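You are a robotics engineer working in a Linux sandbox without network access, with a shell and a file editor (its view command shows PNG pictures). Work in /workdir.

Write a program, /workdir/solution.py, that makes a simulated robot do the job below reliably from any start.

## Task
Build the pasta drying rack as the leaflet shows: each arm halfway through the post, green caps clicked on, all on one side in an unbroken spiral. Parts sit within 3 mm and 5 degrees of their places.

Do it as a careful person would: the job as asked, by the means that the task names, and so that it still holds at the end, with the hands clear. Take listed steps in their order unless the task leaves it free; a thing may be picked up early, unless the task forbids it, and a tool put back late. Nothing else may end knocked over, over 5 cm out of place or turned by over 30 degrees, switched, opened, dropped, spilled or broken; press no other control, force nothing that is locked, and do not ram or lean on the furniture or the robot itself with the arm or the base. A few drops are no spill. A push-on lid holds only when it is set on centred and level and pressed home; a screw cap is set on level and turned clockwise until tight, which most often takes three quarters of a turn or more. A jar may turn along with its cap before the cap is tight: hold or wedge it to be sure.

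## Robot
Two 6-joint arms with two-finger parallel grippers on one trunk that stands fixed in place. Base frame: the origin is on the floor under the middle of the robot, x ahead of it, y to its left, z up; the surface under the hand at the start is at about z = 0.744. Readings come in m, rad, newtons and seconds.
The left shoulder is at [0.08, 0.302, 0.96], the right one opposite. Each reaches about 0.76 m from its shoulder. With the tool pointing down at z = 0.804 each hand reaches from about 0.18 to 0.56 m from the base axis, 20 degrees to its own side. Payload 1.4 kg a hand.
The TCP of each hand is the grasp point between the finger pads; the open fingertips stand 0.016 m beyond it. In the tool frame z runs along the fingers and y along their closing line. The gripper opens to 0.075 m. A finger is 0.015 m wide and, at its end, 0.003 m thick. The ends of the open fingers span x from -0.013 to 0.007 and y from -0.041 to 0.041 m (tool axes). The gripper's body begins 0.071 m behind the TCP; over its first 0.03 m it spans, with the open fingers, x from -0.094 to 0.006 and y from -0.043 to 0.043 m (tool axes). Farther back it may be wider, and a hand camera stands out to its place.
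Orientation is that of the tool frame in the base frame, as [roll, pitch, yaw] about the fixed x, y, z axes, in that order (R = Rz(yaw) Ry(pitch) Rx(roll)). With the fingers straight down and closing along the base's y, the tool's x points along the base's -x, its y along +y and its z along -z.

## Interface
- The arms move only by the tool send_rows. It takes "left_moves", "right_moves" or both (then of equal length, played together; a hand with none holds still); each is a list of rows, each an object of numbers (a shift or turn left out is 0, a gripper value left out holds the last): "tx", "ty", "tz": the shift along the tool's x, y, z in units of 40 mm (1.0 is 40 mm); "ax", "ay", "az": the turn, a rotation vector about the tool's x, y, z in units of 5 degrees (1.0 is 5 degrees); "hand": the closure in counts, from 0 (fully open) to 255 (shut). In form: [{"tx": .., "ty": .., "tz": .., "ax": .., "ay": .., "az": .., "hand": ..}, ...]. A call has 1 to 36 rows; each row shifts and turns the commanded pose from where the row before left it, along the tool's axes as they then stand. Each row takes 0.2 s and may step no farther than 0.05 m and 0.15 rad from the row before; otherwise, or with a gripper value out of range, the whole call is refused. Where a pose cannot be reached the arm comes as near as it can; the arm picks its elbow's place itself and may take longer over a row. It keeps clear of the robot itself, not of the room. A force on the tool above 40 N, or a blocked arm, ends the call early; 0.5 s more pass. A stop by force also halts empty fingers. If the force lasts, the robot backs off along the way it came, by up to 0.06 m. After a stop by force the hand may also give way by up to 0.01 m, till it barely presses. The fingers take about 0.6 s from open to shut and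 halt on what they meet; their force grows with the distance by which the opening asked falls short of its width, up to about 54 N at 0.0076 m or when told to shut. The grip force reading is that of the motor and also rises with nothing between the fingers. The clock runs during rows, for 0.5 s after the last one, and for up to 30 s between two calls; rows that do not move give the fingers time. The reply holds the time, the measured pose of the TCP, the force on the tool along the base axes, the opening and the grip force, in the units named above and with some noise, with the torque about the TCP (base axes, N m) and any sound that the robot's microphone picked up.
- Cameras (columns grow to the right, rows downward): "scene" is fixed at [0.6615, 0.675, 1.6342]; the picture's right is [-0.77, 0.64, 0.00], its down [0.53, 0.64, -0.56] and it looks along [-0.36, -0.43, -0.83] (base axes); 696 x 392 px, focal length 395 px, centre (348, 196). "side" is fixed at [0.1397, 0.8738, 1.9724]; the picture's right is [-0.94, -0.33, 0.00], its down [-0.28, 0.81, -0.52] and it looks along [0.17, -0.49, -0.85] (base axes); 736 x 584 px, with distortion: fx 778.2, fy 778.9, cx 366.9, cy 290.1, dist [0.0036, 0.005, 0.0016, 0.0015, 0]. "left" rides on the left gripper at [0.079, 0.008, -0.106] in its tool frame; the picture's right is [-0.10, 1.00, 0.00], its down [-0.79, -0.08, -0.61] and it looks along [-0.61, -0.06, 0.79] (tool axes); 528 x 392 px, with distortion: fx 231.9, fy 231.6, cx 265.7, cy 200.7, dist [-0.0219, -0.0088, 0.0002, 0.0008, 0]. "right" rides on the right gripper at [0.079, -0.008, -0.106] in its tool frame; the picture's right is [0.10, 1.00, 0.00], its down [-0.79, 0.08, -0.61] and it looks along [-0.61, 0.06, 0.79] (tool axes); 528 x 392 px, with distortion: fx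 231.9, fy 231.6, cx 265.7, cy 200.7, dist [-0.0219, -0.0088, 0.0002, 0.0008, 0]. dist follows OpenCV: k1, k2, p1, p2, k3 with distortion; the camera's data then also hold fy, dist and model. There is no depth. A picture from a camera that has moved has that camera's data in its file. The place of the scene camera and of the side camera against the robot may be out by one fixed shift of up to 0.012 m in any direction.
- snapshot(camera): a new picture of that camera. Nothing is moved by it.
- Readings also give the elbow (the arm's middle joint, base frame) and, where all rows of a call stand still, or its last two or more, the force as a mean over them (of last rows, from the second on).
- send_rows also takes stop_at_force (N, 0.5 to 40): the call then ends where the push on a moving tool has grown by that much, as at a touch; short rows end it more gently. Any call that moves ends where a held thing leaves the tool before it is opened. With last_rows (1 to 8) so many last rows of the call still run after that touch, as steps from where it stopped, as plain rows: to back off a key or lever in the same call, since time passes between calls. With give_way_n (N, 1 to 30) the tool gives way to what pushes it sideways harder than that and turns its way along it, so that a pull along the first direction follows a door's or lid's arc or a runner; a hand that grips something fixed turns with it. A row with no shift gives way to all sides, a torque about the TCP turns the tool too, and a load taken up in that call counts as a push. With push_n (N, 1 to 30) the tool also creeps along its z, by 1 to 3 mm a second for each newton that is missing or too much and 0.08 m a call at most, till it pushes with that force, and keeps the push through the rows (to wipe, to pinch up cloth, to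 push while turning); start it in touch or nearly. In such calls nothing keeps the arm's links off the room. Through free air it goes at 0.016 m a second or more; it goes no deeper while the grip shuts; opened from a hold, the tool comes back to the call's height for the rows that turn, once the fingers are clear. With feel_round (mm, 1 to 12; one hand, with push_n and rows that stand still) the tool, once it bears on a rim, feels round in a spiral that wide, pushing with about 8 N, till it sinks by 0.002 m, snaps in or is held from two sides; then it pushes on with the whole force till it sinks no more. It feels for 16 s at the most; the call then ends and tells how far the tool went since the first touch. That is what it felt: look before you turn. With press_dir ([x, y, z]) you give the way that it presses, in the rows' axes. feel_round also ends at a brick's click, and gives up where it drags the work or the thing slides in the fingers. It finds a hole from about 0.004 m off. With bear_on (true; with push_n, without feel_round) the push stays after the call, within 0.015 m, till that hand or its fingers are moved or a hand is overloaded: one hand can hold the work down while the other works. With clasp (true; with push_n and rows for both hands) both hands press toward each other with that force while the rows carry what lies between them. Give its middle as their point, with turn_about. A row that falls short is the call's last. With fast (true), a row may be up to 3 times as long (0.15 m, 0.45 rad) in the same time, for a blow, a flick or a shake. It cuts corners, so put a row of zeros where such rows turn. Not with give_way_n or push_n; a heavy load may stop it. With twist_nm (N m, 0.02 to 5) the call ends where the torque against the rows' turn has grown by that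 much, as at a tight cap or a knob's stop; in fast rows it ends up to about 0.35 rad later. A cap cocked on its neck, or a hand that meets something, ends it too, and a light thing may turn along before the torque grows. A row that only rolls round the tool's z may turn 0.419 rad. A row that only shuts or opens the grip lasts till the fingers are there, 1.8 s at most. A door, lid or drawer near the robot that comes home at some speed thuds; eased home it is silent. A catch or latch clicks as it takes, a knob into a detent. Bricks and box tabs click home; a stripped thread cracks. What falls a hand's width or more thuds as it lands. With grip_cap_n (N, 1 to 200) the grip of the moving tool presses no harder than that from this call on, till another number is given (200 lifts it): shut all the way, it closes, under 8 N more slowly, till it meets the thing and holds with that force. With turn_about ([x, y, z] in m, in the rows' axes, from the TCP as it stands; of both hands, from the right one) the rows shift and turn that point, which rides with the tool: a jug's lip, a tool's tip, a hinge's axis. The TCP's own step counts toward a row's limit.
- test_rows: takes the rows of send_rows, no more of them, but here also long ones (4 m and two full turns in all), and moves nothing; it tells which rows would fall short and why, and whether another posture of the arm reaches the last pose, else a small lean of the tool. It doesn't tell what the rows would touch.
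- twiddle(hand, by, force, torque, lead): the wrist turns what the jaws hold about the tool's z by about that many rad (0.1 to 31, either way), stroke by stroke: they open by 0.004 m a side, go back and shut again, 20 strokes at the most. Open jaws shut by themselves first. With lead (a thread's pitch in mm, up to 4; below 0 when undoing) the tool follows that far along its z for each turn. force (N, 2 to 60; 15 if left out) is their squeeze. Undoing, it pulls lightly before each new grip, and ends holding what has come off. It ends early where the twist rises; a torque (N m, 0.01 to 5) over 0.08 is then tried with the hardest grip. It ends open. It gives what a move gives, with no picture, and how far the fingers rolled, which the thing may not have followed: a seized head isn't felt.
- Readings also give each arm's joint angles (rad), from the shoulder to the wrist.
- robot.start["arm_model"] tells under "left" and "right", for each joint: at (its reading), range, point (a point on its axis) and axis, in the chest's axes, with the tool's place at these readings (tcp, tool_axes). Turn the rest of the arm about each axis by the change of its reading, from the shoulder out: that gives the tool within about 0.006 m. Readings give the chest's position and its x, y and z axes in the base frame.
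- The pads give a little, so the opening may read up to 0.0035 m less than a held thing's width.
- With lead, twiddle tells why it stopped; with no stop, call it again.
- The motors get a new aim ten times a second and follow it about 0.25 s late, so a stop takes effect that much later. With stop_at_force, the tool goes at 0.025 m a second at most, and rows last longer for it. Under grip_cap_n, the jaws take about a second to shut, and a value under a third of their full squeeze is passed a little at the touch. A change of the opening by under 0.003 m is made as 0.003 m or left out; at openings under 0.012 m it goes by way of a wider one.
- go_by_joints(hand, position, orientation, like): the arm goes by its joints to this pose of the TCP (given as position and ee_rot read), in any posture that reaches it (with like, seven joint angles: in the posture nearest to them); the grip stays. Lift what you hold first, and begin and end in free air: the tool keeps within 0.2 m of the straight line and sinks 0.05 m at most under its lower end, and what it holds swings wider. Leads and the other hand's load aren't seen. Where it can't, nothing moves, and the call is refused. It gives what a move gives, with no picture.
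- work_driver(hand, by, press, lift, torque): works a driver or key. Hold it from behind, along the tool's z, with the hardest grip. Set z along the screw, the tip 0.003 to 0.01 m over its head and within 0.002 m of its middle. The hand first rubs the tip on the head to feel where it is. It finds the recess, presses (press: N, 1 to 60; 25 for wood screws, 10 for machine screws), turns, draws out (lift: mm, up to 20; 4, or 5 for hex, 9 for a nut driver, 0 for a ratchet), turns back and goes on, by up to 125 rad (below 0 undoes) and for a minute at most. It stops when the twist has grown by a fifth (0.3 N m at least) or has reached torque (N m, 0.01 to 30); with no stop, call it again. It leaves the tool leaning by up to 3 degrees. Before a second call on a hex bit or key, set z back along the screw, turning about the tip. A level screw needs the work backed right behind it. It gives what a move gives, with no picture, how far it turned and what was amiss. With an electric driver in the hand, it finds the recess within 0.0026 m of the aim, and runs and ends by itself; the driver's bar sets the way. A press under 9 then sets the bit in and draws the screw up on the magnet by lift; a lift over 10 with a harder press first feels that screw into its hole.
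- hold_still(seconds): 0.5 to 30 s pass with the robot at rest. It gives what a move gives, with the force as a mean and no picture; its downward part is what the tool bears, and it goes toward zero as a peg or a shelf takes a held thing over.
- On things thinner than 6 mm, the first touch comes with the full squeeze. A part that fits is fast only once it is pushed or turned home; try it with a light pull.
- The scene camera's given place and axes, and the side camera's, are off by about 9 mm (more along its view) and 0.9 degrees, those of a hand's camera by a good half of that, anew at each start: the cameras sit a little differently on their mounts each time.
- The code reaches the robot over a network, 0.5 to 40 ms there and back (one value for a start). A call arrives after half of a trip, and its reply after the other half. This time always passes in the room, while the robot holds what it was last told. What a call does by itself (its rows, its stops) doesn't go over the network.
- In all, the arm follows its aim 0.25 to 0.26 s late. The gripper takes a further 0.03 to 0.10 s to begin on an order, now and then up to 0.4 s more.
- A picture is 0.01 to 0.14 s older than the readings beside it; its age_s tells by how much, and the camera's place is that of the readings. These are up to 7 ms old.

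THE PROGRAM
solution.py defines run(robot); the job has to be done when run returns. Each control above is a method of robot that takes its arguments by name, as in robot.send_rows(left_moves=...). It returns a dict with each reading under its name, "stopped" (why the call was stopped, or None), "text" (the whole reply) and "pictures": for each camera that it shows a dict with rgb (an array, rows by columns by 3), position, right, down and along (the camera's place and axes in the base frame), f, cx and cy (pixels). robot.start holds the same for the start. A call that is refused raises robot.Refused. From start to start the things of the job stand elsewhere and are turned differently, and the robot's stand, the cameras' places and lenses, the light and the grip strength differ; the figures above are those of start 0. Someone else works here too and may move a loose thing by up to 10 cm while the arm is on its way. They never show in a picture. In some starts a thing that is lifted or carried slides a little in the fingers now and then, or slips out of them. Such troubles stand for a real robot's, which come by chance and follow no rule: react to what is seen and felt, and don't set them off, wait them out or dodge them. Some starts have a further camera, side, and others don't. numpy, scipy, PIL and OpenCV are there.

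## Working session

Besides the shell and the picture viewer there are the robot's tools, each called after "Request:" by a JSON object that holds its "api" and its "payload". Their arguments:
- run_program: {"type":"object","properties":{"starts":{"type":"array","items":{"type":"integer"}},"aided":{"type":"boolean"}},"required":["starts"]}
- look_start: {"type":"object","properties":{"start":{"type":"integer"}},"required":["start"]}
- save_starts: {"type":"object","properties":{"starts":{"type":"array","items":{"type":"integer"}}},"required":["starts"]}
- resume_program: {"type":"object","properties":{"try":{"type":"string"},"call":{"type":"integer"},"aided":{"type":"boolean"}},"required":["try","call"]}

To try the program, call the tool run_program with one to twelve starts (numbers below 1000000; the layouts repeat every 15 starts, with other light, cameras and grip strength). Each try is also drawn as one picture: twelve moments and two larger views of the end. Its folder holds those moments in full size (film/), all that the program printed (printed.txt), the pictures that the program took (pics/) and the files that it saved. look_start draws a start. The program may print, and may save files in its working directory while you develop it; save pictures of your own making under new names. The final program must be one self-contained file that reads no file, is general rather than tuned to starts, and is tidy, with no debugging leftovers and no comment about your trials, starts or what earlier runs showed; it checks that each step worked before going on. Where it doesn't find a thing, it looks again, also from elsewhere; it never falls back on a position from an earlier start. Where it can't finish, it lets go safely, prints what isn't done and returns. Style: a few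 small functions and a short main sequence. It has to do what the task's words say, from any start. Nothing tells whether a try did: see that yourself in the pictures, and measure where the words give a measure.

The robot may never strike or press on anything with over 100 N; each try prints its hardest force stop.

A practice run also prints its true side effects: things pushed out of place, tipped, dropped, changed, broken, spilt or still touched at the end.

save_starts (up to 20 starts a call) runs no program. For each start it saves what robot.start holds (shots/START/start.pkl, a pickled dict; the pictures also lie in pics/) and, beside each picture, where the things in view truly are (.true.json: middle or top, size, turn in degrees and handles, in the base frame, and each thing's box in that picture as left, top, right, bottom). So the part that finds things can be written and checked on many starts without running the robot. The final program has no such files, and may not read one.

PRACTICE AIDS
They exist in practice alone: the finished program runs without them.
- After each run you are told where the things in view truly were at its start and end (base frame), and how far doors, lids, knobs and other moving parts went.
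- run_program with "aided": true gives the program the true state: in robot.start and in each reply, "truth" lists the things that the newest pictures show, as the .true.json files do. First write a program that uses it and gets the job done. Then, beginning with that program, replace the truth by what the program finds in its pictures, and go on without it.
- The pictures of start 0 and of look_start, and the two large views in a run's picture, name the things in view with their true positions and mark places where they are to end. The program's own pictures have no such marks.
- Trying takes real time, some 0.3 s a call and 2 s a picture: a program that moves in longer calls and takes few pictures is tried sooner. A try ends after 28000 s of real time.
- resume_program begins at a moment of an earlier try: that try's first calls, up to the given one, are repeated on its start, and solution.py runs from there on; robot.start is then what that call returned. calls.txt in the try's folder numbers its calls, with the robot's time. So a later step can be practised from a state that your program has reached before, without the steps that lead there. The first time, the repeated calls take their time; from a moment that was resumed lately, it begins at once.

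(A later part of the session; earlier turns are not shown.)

```bash
cd /workdir && cat src/h_survey.py src/g_rig.py src/f_plan.py
```

```text
# ---------------------------------------------------------------- the survey

AS_LAID_OUT = {"arm rest": functools.partial(level_guesses, all_round(pose(), 2)),
               "base": functools.partial(level_guesses, all_round(pose(BASE_THICK * MM * Z), 4)),
               "post": functools.partial(level_guesses, lying(POST, 33, 90)),
               **dict.fromkeys(CAPS, functools.partial(cap_guesses, [STANDING]))}
ANYHOW = {**AS_LAID_OUT, **dict.fromkeys(["post", *ARMS], rod_guesses),
          **dict.fromkeys(CAPS, functools.partial(cap_guesses, [STANDING, *all_round(ON_ITS_SIDE, 5)]))}
CAP_STANCES = [STANDING, STANDING @ pose(turn=np.pi * X), *all_round(ON_ITS_SIDE, 18)]
SIDE = {LEFT: 1, RIGHT: -1}
LOOKOUTS = [(0, 0.27, 1.08, 72), (-25, 0.4, 1.1, 60), (10, 0.42, 1.08, 62), (-40, 0.3, 1.04, 80),
            (30, 0.28, 1.04, 80), (-10, 0.48, 1.02, 66)]


def lookout(hand, outward, reach, height, pitch):
    """A tool pose high over the table, turned outward from straight ahead."""
    yaw = SIDE[hand] * outward * DEG
    return tool_pose(FOOT[hand][:3, 3] * [1, 1, 0] + [reach * np.cos(yaw), reach * np.sin(yaw), height], yaw, pitch * DEG)


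def park(rig, *hands):
    for hand in hands:
        rig.travel(hand, lookout(hand, 20, 0.23, 1.06, 76))


def missing(world, names):
    return [name for name in names if world[name][0, 3] < -1]


def need(world, names):
    if missing(world, names):
        raise Setback("not found: " + ", ".join(missing(world, names)))


def at_hand(world, names):
    """Those of some like parts whose places are known; there has to be one."""
    known = [name for name in names if not missing(world, [name])]
    need(world, known or names)
    return known


def loose_things(world):
    return {name: guesses for name, guesses in ANYHOW.items()
            if world.frames[name].parent in ("table", "arm rest") and world.parts(name)}


def review(rig, picture, shares, name, guesses):
    """Forgets a thing that is plainly not where it was, and seeks a better place for one that shows only poorly."""
    world, parts = rig.world, rig.world.parts(name)
    share = np.median([shares.get(part, 1) + 0.1 * marks_shown(world, picture, part) for part in parts])
    if share < 0.4:
        steep = unit(world[picture.camera][:3, 3] - world[name][:3, 3])[2] > 0.6
        if steep and in_view(world, picture, parts[0]) > 0.7:
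            LOG('   forget', name)  # DEV
            world.put(name, "table", NOWHERE)
    elif share < 0.92 and name in rig.doubtful.difference(CAPS, missing(world, [name])):
        second = world.copy()
        if find(second, picture, name, guesses, max(share + 0.05, 0.8)) and not agree(world[parts[-1]], second[parts[-1]], 0.1):
            LOG('   flip', name, share, 1)  # DEV
            world.become(second)


def agree(A, B, length):
    """Whether two poses have the same z axis, so far to either side."""
    return all(norm(apply(A - B, end * length * Z)) < 0.015 for end in (-1, 1))


def study(rig, picture, wanted):
    """Sets a picture's camera by the things already known, then looks in it for the missing ones."""
    world = rig.world
    shares = fit(world, picture, world.parts())
    camera_set = max(shares.values(), default=0) >= 0.5
    for name in wanted if camera_set else ():
        review(rig, picture, shares, name, wanted[name])
    for cap, double in itertools.combinations(CAPS, 2):
        if double in wanted and agree(world[cap], world[double], 0):
            world.put(double, "table", NOWHERE)
    for name in missing(world, wanted):
        if name not in world.on("arm rest") + missing(world, CAPS)[1:]:
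            rig.doubtful.add(name)
            camera_set |= find(world, picture, name, wanted[name], needed=0.8 if name in ARMS else 0.7)
    if "post" in rig.taken_from and missing(world, ["post"]):
        find_post_in_socket(world, picture)
    if shares.get("post", 0) >= 0.5 and not rig.threaded and world.frames["post"].parent not in HANDS:
        roll_post_to_its_holes(world, picture)
    for arm in rig.threaded.values():
        share, slid = slid_to_fit(world, picture, arm, 40)
        if camera_set and share > max(min(shares.get(part, 1) for part in world.parts(arm)) + 0.1, 0.7):
            LOG('   slid', arm, share, offset(world[arm], slid[arm])[2] / MM)  # DEV
            world.become(slid)
    if camera_set:
        rig.terrain.add(world, picture)


def survey(rig, wanted, least_views=0):
    """Looks from more and more places until the wanted things are found."""
    park(rig, *HANDS)
    for camera in sorted(rig.casts, key=lambda camera: (camera in HANDS, camera)):
        study(rig, rig.picture(camera), wanted)
    for count, (place, hand) in enumerate(itertools.product(LOOKOUTS, HANDS)):
        if count >= least_views and not missing(rig.world, wanted):
            return
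        if rig.space(hand).merit(lookout(hand, *place)) > 0.01:
            rig.travel(hand, lookout(hand, *place))
            study(rig, rig.picture(hand), wanted)


def close_views(rig, name, points, distances):
    """Pictures of a thing from two sides and from above, taken by the nearer hand as far as it can."""
    eyes = []
    for hand in sorted(HANDS, key=lambda hand: norm(rig.world[name][:3, 3] - FOOT[hand][:3, 3])):
        with contextlib.suppress(NoWay):
            while len(eyes) < 3:
                eyes.append(rig.look_from(hand, name, points, distances, (40, 55) if len(eyes) < 2 else (70, 85), eyes))
                yield rig.picture(hand)
        park(rig, hand)


def examine_cap(rig, cap):
    """Finds out whether a cap stands, is upside down or lies, and which way."""
    world, doubt, scores = rig.world, spread((6, 6, 1.5), 7 * Z), np.zeros(len(CAP_STANCES))
    spot = pose(world.frames[cap].local[:3, 3] - CAP_HALF * MM * Z)
    for picture in close_views(rig, cap, [0 * Z], (0.16, 0.19, 0.24, 0.3)):
        fit(world, picture, [name for name in world.parts() if name not in rig.doubtful])
        scores += [try_guess(world.copy(), picture, cap, spot, stance, doubt) for stance in CAP_STANCES]
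        LOG('   stance', cap, scores.argmax(), np.int32(scores * 100))  # DEV
    world.put(cap, "table", spot @ CAP_STANCES[scores.argmax()])
    world.loosen(cap, doubt / 2, about=world["table"] @ spot)


def examine_rod(rig, name):
    shape = rig.world.frames[name].shape
    for picture in close_views(rig, name, [shape.centre + end * Z for end in (-0.12, 0.12)], (0.24, 0.3)):
        rig.world.loosen(name, spread(3, 1))
        study(rig, picture, {name: rod_guesses})


def look_again(rig, least_views=0):
    """Finds whatever has fallen or been moved, and looks closely at how it lies."""
    world = rig.world
    world.unsettle(set(world.parts("table")) - set(missing(world, world.parts())), 2)
    rig.doubtful.add("base")
    survey(rig, loose_things(world), least_views)
    for name in sorted(rig.doubtful):
        if name != "base" and name in world.on("table") and not missing(world, [name]):
            park(rig, *HANDS)
            (examine_cap if name in CAPS else examine_rod)(rig, name)
        rig.doubtful.remove(name)
    need(world, ["base", "post"])
# ---------------------------------------------------------------- moving and looking

ARMS, CAPS = [f"arm {k}" for k in range(6)], [f"cap {k}" for k in range(6)]
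PLAY_ON_REST = spread((0.3, 0.5, 2.5), (0.3, 0.1, 0.1))
EMPTY = 0.006


def rows_between(A, B):
    """The fewest rows that lead from one tool pose to another."""
    count = int((norm(offset(A, B).reshape(2, 3), axis=1) / [0.049, 0.148]).max()) + 1
    stations = [between(A, B, share) for share in np.linspace(0, 1, count + 1)]
    steps = [offset(A, B) / np.repeat([0.04, 5 * DEG], 3) for A, B in zip(stations, stations[1:])]
    return [dict(zip(("tx", "ty", "tz", "ax", "ay", "az"), step.tolist())) for step in steps]


def paced(hand, path, speed):
    """Joint angles, one set for each row, along a finely divided path; it starts and ends gently."""
    tools = [link_poses(FOOT[hand], q)[-1] for q in path]
    steps = np.array([norm(offset(A, B).reshape(2, 3), axis=1) for A, B in zip(tools, tools[1:])])
    done = np.r_[0, np.cumsum((steps / [0.2 * speed, 0.62 * speed]).max(1) + 1e-6)]
    index = np.arange(1, int(done[-1] + min(done[-1], 2)) + 2)
    share = np.cumsum(np.minimum(np.minimum(index, index[::-1]), 3))
    return np.array([np.interp(done[-1] * share / share[-1], done, angles) for angles in np.transpose(path)]).T


class Rig:
    """The robot, together with what it knows of itself and of the things on the table."""

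    def __init__(self, robot):
        self.robot, self.reply, self.world, self.terrain = robot, robot.start, World(), Terrain()
        self.casts, self.limbs, self.threaded, self.taken_from = {}, {}, {}, {}
        self.spot, self.clicked, self.doubtful = None, False, set()
        for camera, data in robot.start["pictures"].items():
            self.casts[camera], given = colour_cast(data), Picture(camera, data).given_pose
            if camera in HANDS:
                self.limbs[camera] = Limb(self.world, camera, tool_reading(robot.start, camera), given)
            else:
                self.world.put(camera + " camera", None, given, spread(10, 0.7))
        self.world.put("trunk", None, pose(), shape=TRUNK)
        self.world.put("table", None, pose(0.742 * Z), spread(8 * Z, 0))
        for name, shape in {"base": BASE, "post": POST, "post rest": POST_REST, "arm rest": ARM_REST,
                            **dict.fromkeys(CAPS, CAP)}.items():
            self.world.put(name, "table", NOWHERE, shape=shape)
        for i, name in enumerate(ARMS):
            place = pose(np.array([0, 45 * (2.5 - i), 20]) * MM) @ LYING
            self.world.put(name, "arm rest", place, PLAY_ON_REST, ARM)
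            self.world.seat(name, "arm rest", place, PLAY_ON_REST)

    def held(self, hand):
        return next(iter(self.world.on(hand)), None)

    def take_in(self, reply):
        self.reply = reply
        self.clicked |= "snap" in reply["text"] or "click" in reply["text"]
        for hand, limb in self.limbs.items():
            limb.width = reply[hand + "_grip_width"]
            limb.follow(tool_reading(reply, hand))

    def reset_aim(self, hand):
        """Rows count from the motors' last aim; where that is in doubt, it is set to where the arm is."""
        limb = self.limbs[hand]
        limb.aim, limb.aim_known, limb.push = tool_reading(self.reply, hand), True, TOUCHING
        with contextlib.suppress(self.robot.Refused):
            self.take_in(self.robot.go_by_joints(hand=hand, position=list(self.reply[hand + "_position"]),
                                                 orientation=list(self.reply[hand + "_ee_rot"])))

    def send(self, rows):
        """Plays the rows of one hand or both."""
        try:
            self.take_in(self.robot.send_rows(**{hand + "_moves": rows[hand] for hand in rows}))
        except self.robot.Refused as refusal:
            for hand in rows:
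                self.limbs[hand].aim_known = False
            raise Setback(refusal) from refusal
        for hand in rows:
            self.limbs[hand].aim_known &= not self.reply["stopped"] and "out of reach" not in self.reply["text"]
        for hand, limb in self.limbs.items():
            if (name := self.held(hand)) and limb.width < EMPTY:
                self.release(name)
                limb.aim_known = False
                if not self.world.frames[name].seat:
                    self.world.put(name, "table", NOWHERE)
                raise Setback(f"{name} slipped out of the {hand} hand")
        if self.reply["stopped"]:
            raise Setback("an arm was stopped on its way")

    def release(self, name):
        """Takes in that a thing is left to its seat or to the table."""
        seat = self.world.frames[name].seat
        self.world.attach(name, seat[0] if seat else "table")
        self.world.unsettle([name], 1.5)

    def drive(self, aims):
        """Sends the motors of one arm or both through these sets of angles."""
        rows = {}
        for hand, angles in aims.items():
            tools = [self.limbs[hand].aim] + [link_poses(FOOT[hand], q)[-1] for q in angles]
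            rows[hand], self.limbs[hand].aim = sum(map(rows_between, tools, tools[1:]), []), tools[-1]
        count = max(map(len, rows.values()))
        for first in range(0, count, 36):
            self.send({hand: (rows[hand] + [{}] * count)[first:min(first + 36, count)] for hand in rows})

    def follow(self, paths, pushes):
        """Drives along paths of joint angles; a hand with a push bears on something."""
        for hand in paths:
            if not self.limbs[hand].aim_known:
                self.reset_aim(hand)
        self.drive({hand: self.limbs[hand].aims(path, pushes.get(hand)) for hand, path in paths.items()})
        for hand in paths:
            limb = self.limbs[hand]
            if span(limb.q, limb.wanted) > (0.07 if pushes.get(hand) else 0.025):
                limb.aim_known = False
                raise Setback(f"the {hand} arm did not get where it was sent")
            if not pushes.get(hand):
                limb.learn_drift()

    def space(self, hand, **options):
        return Space(self.limbs[hand], self.terrain, **options)

    def travel(self, hand, T):
        """Brings the tool to a pose by a way that keeps clear of everything."""
        limb = self.limbs[hand]
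        route, limb.refuge = self.space(hand).route(limb.angles(T)), None
        limb.aim_known &= span(limb.q, limb.wanted) < 0.01
        if span(route[0], route[-1]) > 0.008:
            rows = [paced(hand, np.linspace(a, b, 20), 0.21) for a, b in zip(route, route[1:])]
            self.follow({hand: np.vstack(rows)}, {})
        limb.refuge = T

    def glide(self, hand, *poses, speed=0.08, push=None):
        """Moves the tool through these poses on straight lines."""
        self.follow({hand: paced(hand, self.limbs[hand].line(poses), speed)}, {hand: push})

    def settle(self, hand, T, place, tolerance):
        """Nudges the tool toward T until it is within tolerance at a place, along that place's axes; gives the miss in mm."""
        for attempt in range(10):
            miss = offset(place, self.world[hand] @ inv(T) @ place)[:3] / MM
            LOG('   settle', hand, miss)  # DEV
            if norm(miss / tolerance) < 1 + attempt / 8:
                break
            self.glide(hand, T)
        return norm(miss)

    def grip(self, hand, width):
        """Opens or shuts the fingers; gives the opening that they come to."""
        closure = {"hand": float(np.clip(255 * (1 - width / 0.075), 0, 255))}
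        self.limbs[hand].shut = width == 0
        self.send({hand: [closure, closure]})
        return self.limbs[hand].width

    def picture(self, camera):
        picture = Picture(camera, self.robot.snapshot(camera=camera)["pictures"][camera], self.casts[camera])
        if camera in HANDS:
            self.limbs[camera].sight(picture)
        return picture

    def check(self, camera, names, moved=1.0, if_in_view=False):
        """Fits all parts to a new picture. The named ones, which may have moved by so many mm, must show."""
        world, picture = self.world, self.picture(camera)
        if if_in_view:
            names = [name for name in names if len(Outline(world, picture, [name]).pixels) >= 10]
        world.unsettle(names, moved)
        shares = fit(world, picture, world.parts())
        for name in names:
            if shares.get(name, 0) < 0.5 and not fit_nearby(world, picture, name):
                self.doubtful.add(name)
                raise Setback(name + " did not show where expected")
        return picture

    def look_from(self, hand, name, points, distances=(0.18, 0.23, 0.3), pitches=(0, 20, 40, 58, 74), earlier=(), reserved=()):
        """Takes a hand's camera where it sees these points of a rod, across the rod and the earlier views."""
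        points, axis = apply(self.world[name], points), self.world[name][:3, 2]
        limb, space, target = self.limbs[hand], self.space(hand, reserved=reserved), points.mean(0)
        others = self.world.copy()
        others.put(hand + " foot", None, NOWHERE)
        for part in others.parts(name):
            others.frames[part].shape = None
        views = []
        for distance, yaw, pitch, aside in itertools.product(distances, range(-140, 141, 20), pitches, (-25, 0, 25)):
            gaze = tool_pose(target, yaw * DEG, pitch * DEG) @ pose(-distance * Z)
            T = gaze @ pose(turn=aside * DEG * X) @ pose(turn=16 * DEG * Y) @ pose(-limb.mount[:3, 3])
            q = limb.angles(T)
            if leeway(q) > 0.08:
                rays = np.array([gaze[:3, 3], *earlier]) - target
                knowledge = sum((np.eye(3) - np.outer(unit(ray), unit(ray))) / (ray @ ray) for ray in rays)
                doubt = np.sqrt(np.trace(inv(knowledge + 1e3 * np.outer(axis, axis) + 8 * np.eye(3))))
                views.append((doubt + 0.05 * span(q, limb.q) + 0.0004 * abs(aside) + 0.05 * (gaze[:3, 2] @ axis) ** 2, T))
        for _, T in sorted(views, key=lambda view: view[0]):
            others.put(hand, None, T)
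            camera = others[hand + " camera"]
            x, y, z = apply(inv(camera), points).T
            framed = (np.abs(x) < 0.95 * z) & (np.abs(y) < 0.72 * z)
            if framed.all() and not others.hidden(camera[:3, 3], points).any() and space.merit(T) > 0.012:
                self.travel(hand, T)
                return self.world[hand + " camera"][:3, 3]
        raise NoWay(f"the {hand} hand gets no view of {name}")
# ---------------------------------------------------------------- keeping clear

LEVERS = np.array([0.55, 0.55, 0.45, 0.3, 0.25, 0.2])
ROOMY = 0.04


def leeway(q):
    """The angle that the tightest joint has left; it counts for less where it hardly moves the tool."""
    left = np.minimum(q - JOINT_MIN, JOINT_MAX - q)
    left[2] *= min(1, 0.25 + 0.6 * abs(q[2] - JOINT_MIN[2]))
    left[[3, 5]] *= min(1, 2.5 * np.cos(q[4]) ** 2 + 0.3)
    return left.min()


def span(a, b):
    """Roughly how far hand and load travel between two sets of joint angles."""
    return norm((a - b) * LEVERS, axis=-1)


class Group:
    """Bodies that are tested for their distance from others together."""

    def __init__(self, bodies):
        self.bodies = [(shape, inv(T), apply(T, shape.centre)) for shape, T in bodies]
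        self.points = [apply(T, shape.points) for shape, T in bodies]
        self.centres = np.array([centre for _, _, centre in self.bodies]).reshape(-1, 3)
        self.radii = np.array([shape.radius for shape, _ in bodies])

    def gap(self, other, limit):
        near = norm(self.centres[:, None] - other.centres, axis=2) < self.radii[:, None] + other.radii + limit
        for first, second, pairs in ((self, other, near), (other, self, near.T)):
            for i in np.flatnonzero(pairs.any(1)):
                shape, to_body, _ = first.bodies[i]
                points = apply(to_body, np.vstack(list(itertools.compress(second.points, pairs[i]))))
                limit = min(solid.distance(points, limit) for solid in shape.solids)
        return limit


class Space:
    """The room that one arm has, with what it holds, among everything else."""

    def __init__(self, limb, terrain, width=None, without=(), world=None, reserved=()):
        world = (world or limb.world).copy()
        open_fingers(world, limb.hand, limb.width if width is None else width)
        bodies = {name: body for name, body in world.bodies().items() if name not in without}
        riders = [name for name in bodies if world.rides_on(name, limb.hand)]
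        own, scene = world.bodies(limb.hand + " foot"), list(world.bodies("table")) + world.parts()
        self.limb, self.ground = limb, terrain.height + world["table"][2, 3]
        self.riders = [(bodies[name][0], inv(world[limb.hand]) @ bodies[name][1]) for name in riders]
        self.things = Group([body for name, body in bodies.items() if name in scene and name not in own])
        self.robot = Group([body for name, body in bodies.items() if name not in scene and name not in own] + list(reserved))

    def swept(self, *poses):
        """The bodies of hand and forearm at these tool poses."""
        chains = [self.limb.poses(self.limb.angles(T)) for T in poses]
        return [body for *links, tool in chains
                for body in [(shape, tool @ T) for shape, T in self.riders] + list(zip(LINKS, links))[2:4]]

    def above_ground(self, points):
        return (points[:, 2] - self.ground[cells(points)]).min(initial=ROOMY)

    def clearance(self, q):
        """The least distance between the arm at these joint angles and anything else."""
        if leeway(q) < 0:
            return leeway(q) - ROOMY
        *links, tool = self.limb.poses(q)
        hand, links = [(shape, tool @ T) for shape, T in self.riders], list(zip(LINKS, links))
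        arm = Group(hand + links[2:4])
        gap = arm.gap(self.things, self.above_ground(np.vstack(arm.points)))
        gap = arm.gap(self.robot, gap + 0.015) - 0.015
        return Group(hand).gap(Group(links[:2]), gap + 0.015) - 0.015

    def merit(self, *poses):
        """How well the arm can take these tool poses; above 0 if it can without touching anything."""
        angles = [self.limb.angles(T) for T in poses]
        slack = 0.15 * min(map(leeway, angles))
        return slack - ROOMY if slack < 0 else min(slack, *map(self.clearance, angles))

    def route(self, goal):
        """Joint angles to pass on a clear way to the goal, found by growing trees from both ends."""
        ends = np.array([self.limb.q, goal])
        least = np.array([self.clearance(q) for q in ends]) - 0.002
        if least[1] < -0.002:
            raise NoWay(f"the {self.limb.hand} arm has no room where it is to go")

        def reach(a, b):
            share, last = 0.0, a
            while True:
                q = a + (b - a) * share
                gap = self.clearance(q)
                if gap < min(0.02, *(least + 0.06 * span(q, ends))):
                    return last
                if share == 1:
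                    return b
                share, last = min(1, share + max(0.8 * gap, 0.006) / max(span(a, b), 1e-6)), q

        trees, random = [[[ends[0]]], [[ends[1]]]], np.random.default_rng(0)
        for tree, end in zip(trees, ends):
            T = self.limb.poses(end)[-1]
            tree += [[end, reach(end, self.limb.angles(out))] for out in (backed(T), raised(T), raised(backed(T)))]
        for turn in range(600):
            target = ends[1] if turn == 0 else np.clip(random.normal(ends[turn % 2], 0.5), JOINT_MIN, JOINT_MAX)
            for tree in trees[::-1 if turn % 2 else 1]:
                branch = min(tree, key=lambda path: span(path[-1], target))
                target = reach(branch[-1], target)
                tree.append(branch + [target])
            if trees[0][-1][-1] is trees[1][-1][-1]:
                return shortened(trees[0][-1] + trees[1][-1][::-1], reach)
        raise Setback(f"the {self.limb.hand} arm finds no clear way")


def shortened(path, reach):
    """Cuts the corners of a path wherever the way is clear."""
    for _ in range(2):
        rest = [a + (b - a) * share for a, b in zip(path, path[1:]) for share in (0.33, 0.67, 1) if span(a, b) > 0]
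        path = path[:1]
        while rest:
            far = next(i for i in reversed(range(len(rest))) if i == 0 or reach(path[-1], rest[i]) is rest[i])
            path, rest = path + [rest[far]], rest[far + 1:]
        path.reverse()
    return path
```

```bash
cd /workdir && cat dev/at.sh; d=runs/026_start44014; ls $d | tr '\n' ' '; grep -v '^    #' $d/out.txt | awk '/STEP 11/,/STEP 12/' | head -40 | cut -c1-160; grep -v '^    #' $d/out.txt | awk '/STEP 13/,0' | head -30 | cut -c1-160
```

```text
#!/bin/bash
# at.sh RUN FROM TO : log lines between two call numbers
awk -v a=$2 -v b=$3 '/#[0-9]+/{match($0,/#[0-9]+/); n=substr($0,RSTART+1,RLENGTH-1)+0} n>=a && n<=b' /workdir/runs/$1/out.txt | sed 's/  */ /g; s/send //' | cut -c1-${4:-170}
calls.pkl calls.txt ck_0_step0.pkl ck_102_step4.pkl ck_187_step5.pkl ck_187_step6.pkl ck_21_step1.pkl ck_248_step7.pkl ck_285_step8.pkl ck_306_cap2_lined.pkl ck_329_step9.pkl ck_352_cap1_lined.pkl ck_376_step10.pkl ck_432_cap0_lined.pkl ck_452_step11.pkl ck_53_step2.pkl ck_579_step12.pkl ck_622_step13.pkl ck_88_step3.pkl film film.png out.txt pics printed.txt shots.pkl solution.py start.pkl STEP 11 mount_arm [3] call 452 t 643 real 1224
ARM 3 175
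turn -128
  best turn the rack (231, 1)
  best turn the rack (769, 1)
  best turn the rack (692, 3)
  best turn the rack (77, 0)
  best turn the rack (545, 0)
   see#456 left  b:95 p:95 c0:82 c3:100 c4:94 a0:91 a2:88 | b[1,2,0]y70t0 p[0,1,1]y-110t0
   see#458 left  b:94 p:96 c0:100 c3:89 c4:100 a0:80 a2:91 | b[1,2,0]y70t0 p[0,0,1]y-110t0
   settle left [ 1.  -1.  -0.8]
   settle left [0.3 0.5 0.3]
   see#464 right b:96 p:89 c0:45 a0:99 a1:97 a2:90 | b[0,2,0]y70t0 p[-1,1,1]y-110t0
   see#466 right b:97 p:84 c0:50 a0:96 a1:94 a2:84 | b[0,2,0]y70t0 p[-1,0,1]y-110t0
   settle right [ 1.1 -0.1  0.5]
  swing -32.5 -32.9 [ 1.3 -0.9  0.2]
  swing 3.0 3.4 [0.6 0.6 0.4]
   see#474 left  b:87 p:98 c0:100 c3:95 c4:94 a0:95 a1:90 a2:99 | b[0,3,0]y44t0 p[0,1,1]y-138t0
  centre 2.2
   settle right [-0.  -0.   2.2]
   settle right [-0.2 -0.3  0.7]
   settle right [-0.4 -1.3  0.9]
   settle right [-0.1 -0.1  0.5]
   see#478 left  b:83 p:99 c0:100 c4:98 a0:97 a1:89 a2:100 | b[1,3,0]y44t0 p[0,1,0]y-138t0 a1[1,2,0]
  centre 0.2
   see#481 left  b:81 p:98 c0:100 c3:97 c4:99 a0:94 a1:90 a2:100 | b[1,3,0]y44t0 p[0,1,0]y-138t0
  centre end 0.4
turn -101
  best turn the rack (909, 5)
  best turn the rack (1000, 1)
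  best turn the rack (91, 0)
  best turn the rack (712, 0)
   see#486 left  b:97 p:82 c0:99 a0:89 a1:93 a2:97 | b[1,1,0]y44t0 p[0,1,0]y-138t0
   see#488 left  b:99 p:86 c0:95 c3:100 a0:100 a1:98 a2:92 | b[1,1,0]y44t0 p[0,1,0]y-138t0
   settle left [-1.4  0.5 -0.7]
   see#493 right b:78 p:79 c4:77 a0:92 a1:96 a2:95 | b[0,1,0]y44t0 p[-1,1,1]y-138t0
   see#495 right b:94 p:80 c3:0 c4:77 a0:85 a1:94 a2:97 | b[0,1,0]y44t0 p[-1,0,1]y-138t0
   settle right [-0.1  1.   0.8]
   settle right [0.1 0.5 0.7]
  swing -94.7 -95.5 [-2.2 -2.7  0.2]
STEP 13 mount_arm [5] call 622 t 872 real 1646
ARM 5 115
turn -8
  best turn the rack (1000, 1)
  best turn the rack (1000, 0)
   see#627 left  b:99 p:97 c0:97 c3:100 c4:86 a0:96 a1:92 a2:64 a3:19 a4:94 a5:98 | b[0,2,0]y-47t0 p[-1,1,0]y132t0
   see#629 left  b:100 p:99 c0:95 c3:100 a0:95 a1:98 a2:90 a4:98 a5:98 | b[0,1,0]y-47t0 p[-2,0,1]y132t0
   settle left [ 1.2 -0.7  2.8]
   settle left [-0.2 -1.3  1. ]
   settle left [ 0.1 -0.7  0.1]
   see#636 right b:96 p:78 c0:55 c3:100 c4:100 a0:92 a1:94 a2:82 a4:91 a5:89 | b[0,1,0]y-47t0 p[-1,0,1]y131t0
   see#638 right b:94 p:75 c0:64 c3:89 c4:96 a0:96 a1:96 a2:87 a4:85 a5:79 | b[0,1,0]y-47t0 p[0,1,1]y131t0
   settle right [-0.1 -0.8 -0.8]
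  swing -11.0 -11.3 [-3.2  1.2  0. ]
  swing 3.0 3.3 [-0.   1.5 -0.1]
   see#646 left  b:22 p:97 c0:56 a0:97 a1:99 a2:93 a4:95 a5:81 | b[-2,4,0]y-55t0 p[-1,1,1]y125t0
  centre -3.5
   settle right [ 0.   0.  -3.5]
   settle right [ 0.2 -1.1 -1.6]
   settle right [ 0.  -1.3  0. ]
   see#649 left  b:33 p:96 c0:43 a0:94 a1:100 a2:95 a4:98 a5:90 | b[-2,4,0]y-55t0 p[-1,1,1]y125t0 a5[1,1,0]
  centre 0.2
   see#652 left  b:44 p:99 c0:43 a0:100 a1:100 a2:92 a4:97 a5:89 | b[-2,4,0]y-55t0 p[-1,1,1]y125t0
  centre end 0.6
turn -3
  best thread arm 3 (20, 0)
turn -40
  best turn the rack (1000, 0)
  best turn the rack (1000, 3)
   see#657 left  b:97 p:100 a0:99 a1:95 a2:83 a3:44 a4:94 a5:71 | b[0,1,0]y-55t0 p[0,0,1]y125t0
```

```bash
cd /workdir && bash dev/at.sh 026_start44014 514 548 150; cat dev/view.py | head -30; cd dev && python3 view.py "026_start44014" "[521,530,532,657]" 2 1 fit; ls -t /workdir/tmp | head -3
```

```text
 #514 t736 r n1 [387.1 12.5 948. ] F [-1.0, -1.5, -1.4] w 0.0186
 settle right [-0.4 0.1 -0.9]
 #515 t736 r n1 [387.3 13.2 948.7] F [-2.0, -5.0, -0.4] w 0.0186
 settle right [-1.2 0.1 -0.3]
 see#516 left b:95 p:95 c3:73 a0:99 a1:97 a2:97 | b[-1,2,0]y-47t0 p[-1,0,1]y131t0 a2[0,1,0]
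 centre -0.0
 #517 t738 r n2 [388.2 13.3 949.3] F [0.5, -0.9, -1.3] w 0.0435
 #518 t739 r n6 [353.6 16.2 983.1] F [-0.6, -5.9, -2.5] w 0.0435
 see#519 left b:90 p:99 c0:95 c3:83 a0:100 a1:96 a2:95 | b[-1,2,0]y-47t0 p[-1,1,1]y131t0
 centre end -0.4
 #520 t743 l n14 [ 281. 373.3 1057.6] F [0.6, 0.6, 1.3] w 0.0438
turn -9
 best take an arm (16, 0)
 #521 t744 r n2 [353.7 16.1 983.2] F [1.3, -0.5, -0.3] w 0.0435
 #522 t748 r n13 [ 343.4 -231.4 809.2] F [4.4, 1.5, -0.9] w 0.0435
 see#523 right b:86 p:78 c0:0 c3:90 a0:41 a1:18 a2:0 | b[0,2,0]y-47t0 p[0,1,1]y131t0
 #524 t750 r n5 [ 351.4 -233.4 783.3] F [-1.2, -0.2, 0.5] w 0.0435
 see#525 right b:86 p:75 c3:88 a0:43 a1:33 | b[0,2,0]y-47t0 p[0,1,1]y131t0
 #526 t752 r n5 [ 368.8 -231.1 763.1] F [3.4, 1.3, -0.1] w 0.0435
 settle right [-3.6 -0.1 0.7]
 #527 t752 r n1 [ 363.4 -231.8 760.3] F [0.5, 0.4, 0.6] w 0.0435
 settle right [ 2.4 -0.4 1. ]
 #528 t753 r n1 [ 365.1 -231.3 761.7] F [1.9, 0.6, -0.6] w 0.0435
 settle right [0.3 0. 0.4]
 #529 t754 r n2 [ 365.3 -231.1 762.2] F [-1.3, -0.3, 0.1] w 0.0186
 #530 t756 r n6 [ 366.5 -230.1 813.8] F [0.8, 0.7, -1.3] w 0.0 !! ['stopped in row 6 (right hand): the held thing left the tool; the commanded pose is
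SETBACK Setback('arm 3 slipped out of the right hand') ['mount_arm', 'pick', 'withdraw', 'glide', 'follow', 'drive', 'send']
 #531 t757 l n1 [ 279.8 373.4 1057.9] F [0.5, -0.1, 0.3] w 0.0438
 #532 t757 go_b r n0 [ 366.5 -230.3 813.6] F [0.2, 0.4, 0.3] w 0.0
 #533 t758 r n1 [ 366.6 -230.2 814.3] F [0.3, 0.5, -1.5] w 0.0
 #534 t759 r n2 [ 366.6 -230.3 814.2] F [0.3, -0.2, 0.0] w 0.0444
 #535 t761 r n6 [ 344.4 -231.9 860.2] F [0.4, -0.1, -3.1] w 0.0444
 #536 t763 r n9 [ 275.7 -375.7 1061. ] F [-0.3, 1.7, -2.7] w 0.0444
 see#537 scene b:100 p:100 c0:78 c3:80 c4:83 a0:89 a1:86 a2:94 | b[0,0,0]y-47t0 p[0,1,1]y131t0
 find base [0.5 0.1] 0.32
 find base [0.5 0.1] 0.43
 find base [0.5 0.1] 0.27
 find base [0.5 0.1] 0.71
 find base [ 0.5 -0.2] 0.1
 find base [ 0.5 -0.2] 0.08
 find base [ 0.5 -0.2] 0.1
 find base [ 0.5 -0.2] 0.08
 find arm 3 [ 0.5 -0.2] 0.78
 find arm 3 [ 0.5 -0.2] 0.51
 find arm 3 [ 0.7 -0.2] 0.71
 find arm 3 [ 0.7 -0.2] 0.69
 find arm 3 [ 0.5 -0.2] 0.64
 find arm 3 [ 0.5 -0.2] 0.77
 find arm 3 [ 0.5 -0.2] 0.51
 find arm 3 [ 0.5 -0.2] 0.53
 find arm 3 [ 0.5 -0.2] 0.59
 find arm 3 [ 0.5 -0.2] 0.62
 find arm 3 [ 0.5 -0.2] 0.5
 find arm 3 [ 0.5 -0.2] 0.54
 see#538 side b:98 p:96 c0:100 c3:100 c4:100 a0:100 a1:92 a2:97 | b[0,1,0]y-47t0 p[0,1,0]y131t0
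 find arm 3 [ 0.9 -0.2] 0.92
 find arm 3 [ 0.9 -0.2] 0.9
 find arm 3 [ 0.9 -0.3] 0.83
 find arm 3 [ 0.9 -0.3] 0.83
 find arm 3 [0.4 0. ] 0.55
 find arm 3 [0.4 0. ] 0.56
 find arm 3 [ 0.5 -0. ] 0.61
 find arm 3 [ 0.5 -0. ] 0.63
 find arm 3 [ 0.9 -0.2] 0.85
 find arm 3 [ 0.9 -0.2] 0.93
 find arm 3 [ 0.5 -0.2] 0.84
 find arm 3 [ 0.5 -0.2] 0.46
 see#539 left b:100 p:100 c0:92 c3:100 a0:94 a1:83 a2:84 a3:40 | b[0,1,0]y-47t0 p[0,1,0]y131t0
 find base [0.5 0.1] 0.39
 find base [0.5 0.1] 0.26
 find base [0.5 0.1] 0.55
 find base [0.5 0.1] 0.25
 find base [0.5 0.1] 0.39
 find base [0.5 0.1] 0.26
 find base [0.5 0.1] 0.55
 find base [0.5 0.1] 0.25
 find arm 3 [0.5 0.2] 0.45
 find arm 3 [0.5 0.2] 0.7
 find arm 3 [0.7 0.5] 0.03
 find arm 3 [0.7 0.5] 0.0
 find arm 3 [0.5 0.2] 0.46
 find arm 3 [0.5 0.2] 0.59
 find arm 3 [0.4 0.1] 0.44
 find arm 3 [0.4 0.1] 0.42
 find arm 3 [0.5 0.7] 0.75
 find arm 3 [0.5 0.7] 0.72
 find arm 3 [0.5 0. ] 0.18
 find arm 3 [0.5 0. ] 0.22
 see#540 right b:98 c4:100 a0:83 a3:3 | b[0,1,0]y-47t0
 slid arm 0 1.0 0.5558556305023665
ARM 3 56
 best take an arm (16, 1)
 #541 t776 r n2 [ 275.7 -375.7 1061. ] F [0.6, 2.3, -0.8] w 0.0444
 #542 t778 r n10 [ 347.2 -276.6 807. ] F [1.1, -0.7, 0.9] w 0.0444
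 see#543 right b:99 p:66 c0:0 c3:85 c4:100 a0:21 a1:3 a2:0 | b[0,1,0]y-47t0 p[0,1,0]y131t0
 #544 t780 r n5 [ 357.9 -274.8 784.8] F [-4.2, 0.1, 2.1] w 0.0444
 see#545 right b:88 p:67 c3:60 c4:100 a0:33 a1:0 | b[0,1,0]y-47t0 p[0,1,0]y131t0
 #546 t782 r n5 [ 369.5 -274.6 762.6] F [-1.8, 1.2, 2.2] w 0.0444
 settle right [-1.2 0.8 0.3]
 #547 t783 r n1 [ 369.5 -274.9 762.6] F [-0.6, 0.0, 0.1] w 0.0444
 settle right [-1.1 0.6 0.3]
 #548 t784 r n2 [ 369.5 -275.1 762.6] F [-0.6, 0.4, 1.0] w 0.0186
"""python3 view.py RUN "[call numbers]" cols scale [fit|raw|pre] [crop]: overlays of the program's pictures -> tmp/a.png"""
from cal import *
import cal,harness,glob
def shots(run):
    d=glob.glob(f'/workdir/runs/{run}')[0]; f=open(d+'/shots.pkl','rb'); out={}
    while True:
        try: e=pickle.load(f); out[e['n']]=e
        except Exception: break
    return pickle.load(open(d+'/start.pkl','rb')),out
class Dummy:
    def __init__(s,st): s.start=st
def rig_at(st,e):
    rig=Rig(Dummy(st)); harness.wload(rig.world,e['world']); return rig,Picture(e['cam'],e['pic'],rig.casts[e['cam']])
if __name__=='__main__':
    ims=[]; mode=sys.argv[5] if len(sys.argv)>5 else 'fit'; sc=float(sys.argv[4]); crop=eval(sys.argv[6]) if len(sys.argv)>6 else None
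    for run,idx in zip(sys.argv[1].split(','),sys.argv[2].split(';')):
      st,S=shots(run)
      for n in eval(idx):
        rig,p=rig_at(st,S[n]); w=rig.world
        if mode=='pre': dots(p,Outline(w,p,w.parts()).pixels,(0,255,255))
        if mode=='fit': fit(w,p,[k for k in w.parts()],0.0)
        im=canvas(p)
        if crop: im=im[crop[1]*3:crop[3]*3,crop[0]*3:crop[2]*3]
        im=cv2.resize(im,None,fx=sc/3,fy=sc/3,interpolation=cv2.INTER_AREA); cv2.putText(im,f'{run[-8:]} #{n} {S[n]["cam"]}',(3,14),0,.5,(0,255,255),1); ims.append(im)
    sheet(ims,int(sys.argv[3]))
def hit(w,p,name,px,z):
    T=inv(w[name])@w[p.camera]; xy=cv2.undistortPoints(np.array([[px]],float),np.array([[p.focal[0],0,p.centre[0]],[0,p.focal[1],p.centre[1]],[0,0,1]]),np.array(p.distortion,float))[0,0]
    d=T[:3,:3]@np.r_[xy,1]; return (T[:3,3]+d*(z*MM-T[2,3])/d[2])/MM
o1
o2
src_bakTraceback (most recent call last):
  File "/workdir/dev/view.py", line 19, in <module>
    rig,p=rig_at(st,S[n]); w=rig.world
                    ~^^^
KeyError: 521
```

```bash
cd /workdir/dev && python3 view.py "026_start44014" "[537,538,540,539]" 2 1.2 fit
```

```text
   scene b:100 p:100 c0:78 c1:100 c2:94 c3:80 c4:83 c5:100 a0:89 a1:86 a2:94 a4:84 a5:79
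   side  b:98 p:96 c0:100 c1:100 c2:100 c3:100 c4:100 c5:100 a0:100 a1:92 a2:97 a4:74 a5:99
   right b:100 c4:100 a0:83 a3:3 a4:88 a5:98
   left  b:100 p:100 c0:92 c1:94 c3:100 c5:100 a0:94 a1:83 a2:84 a3:40
```

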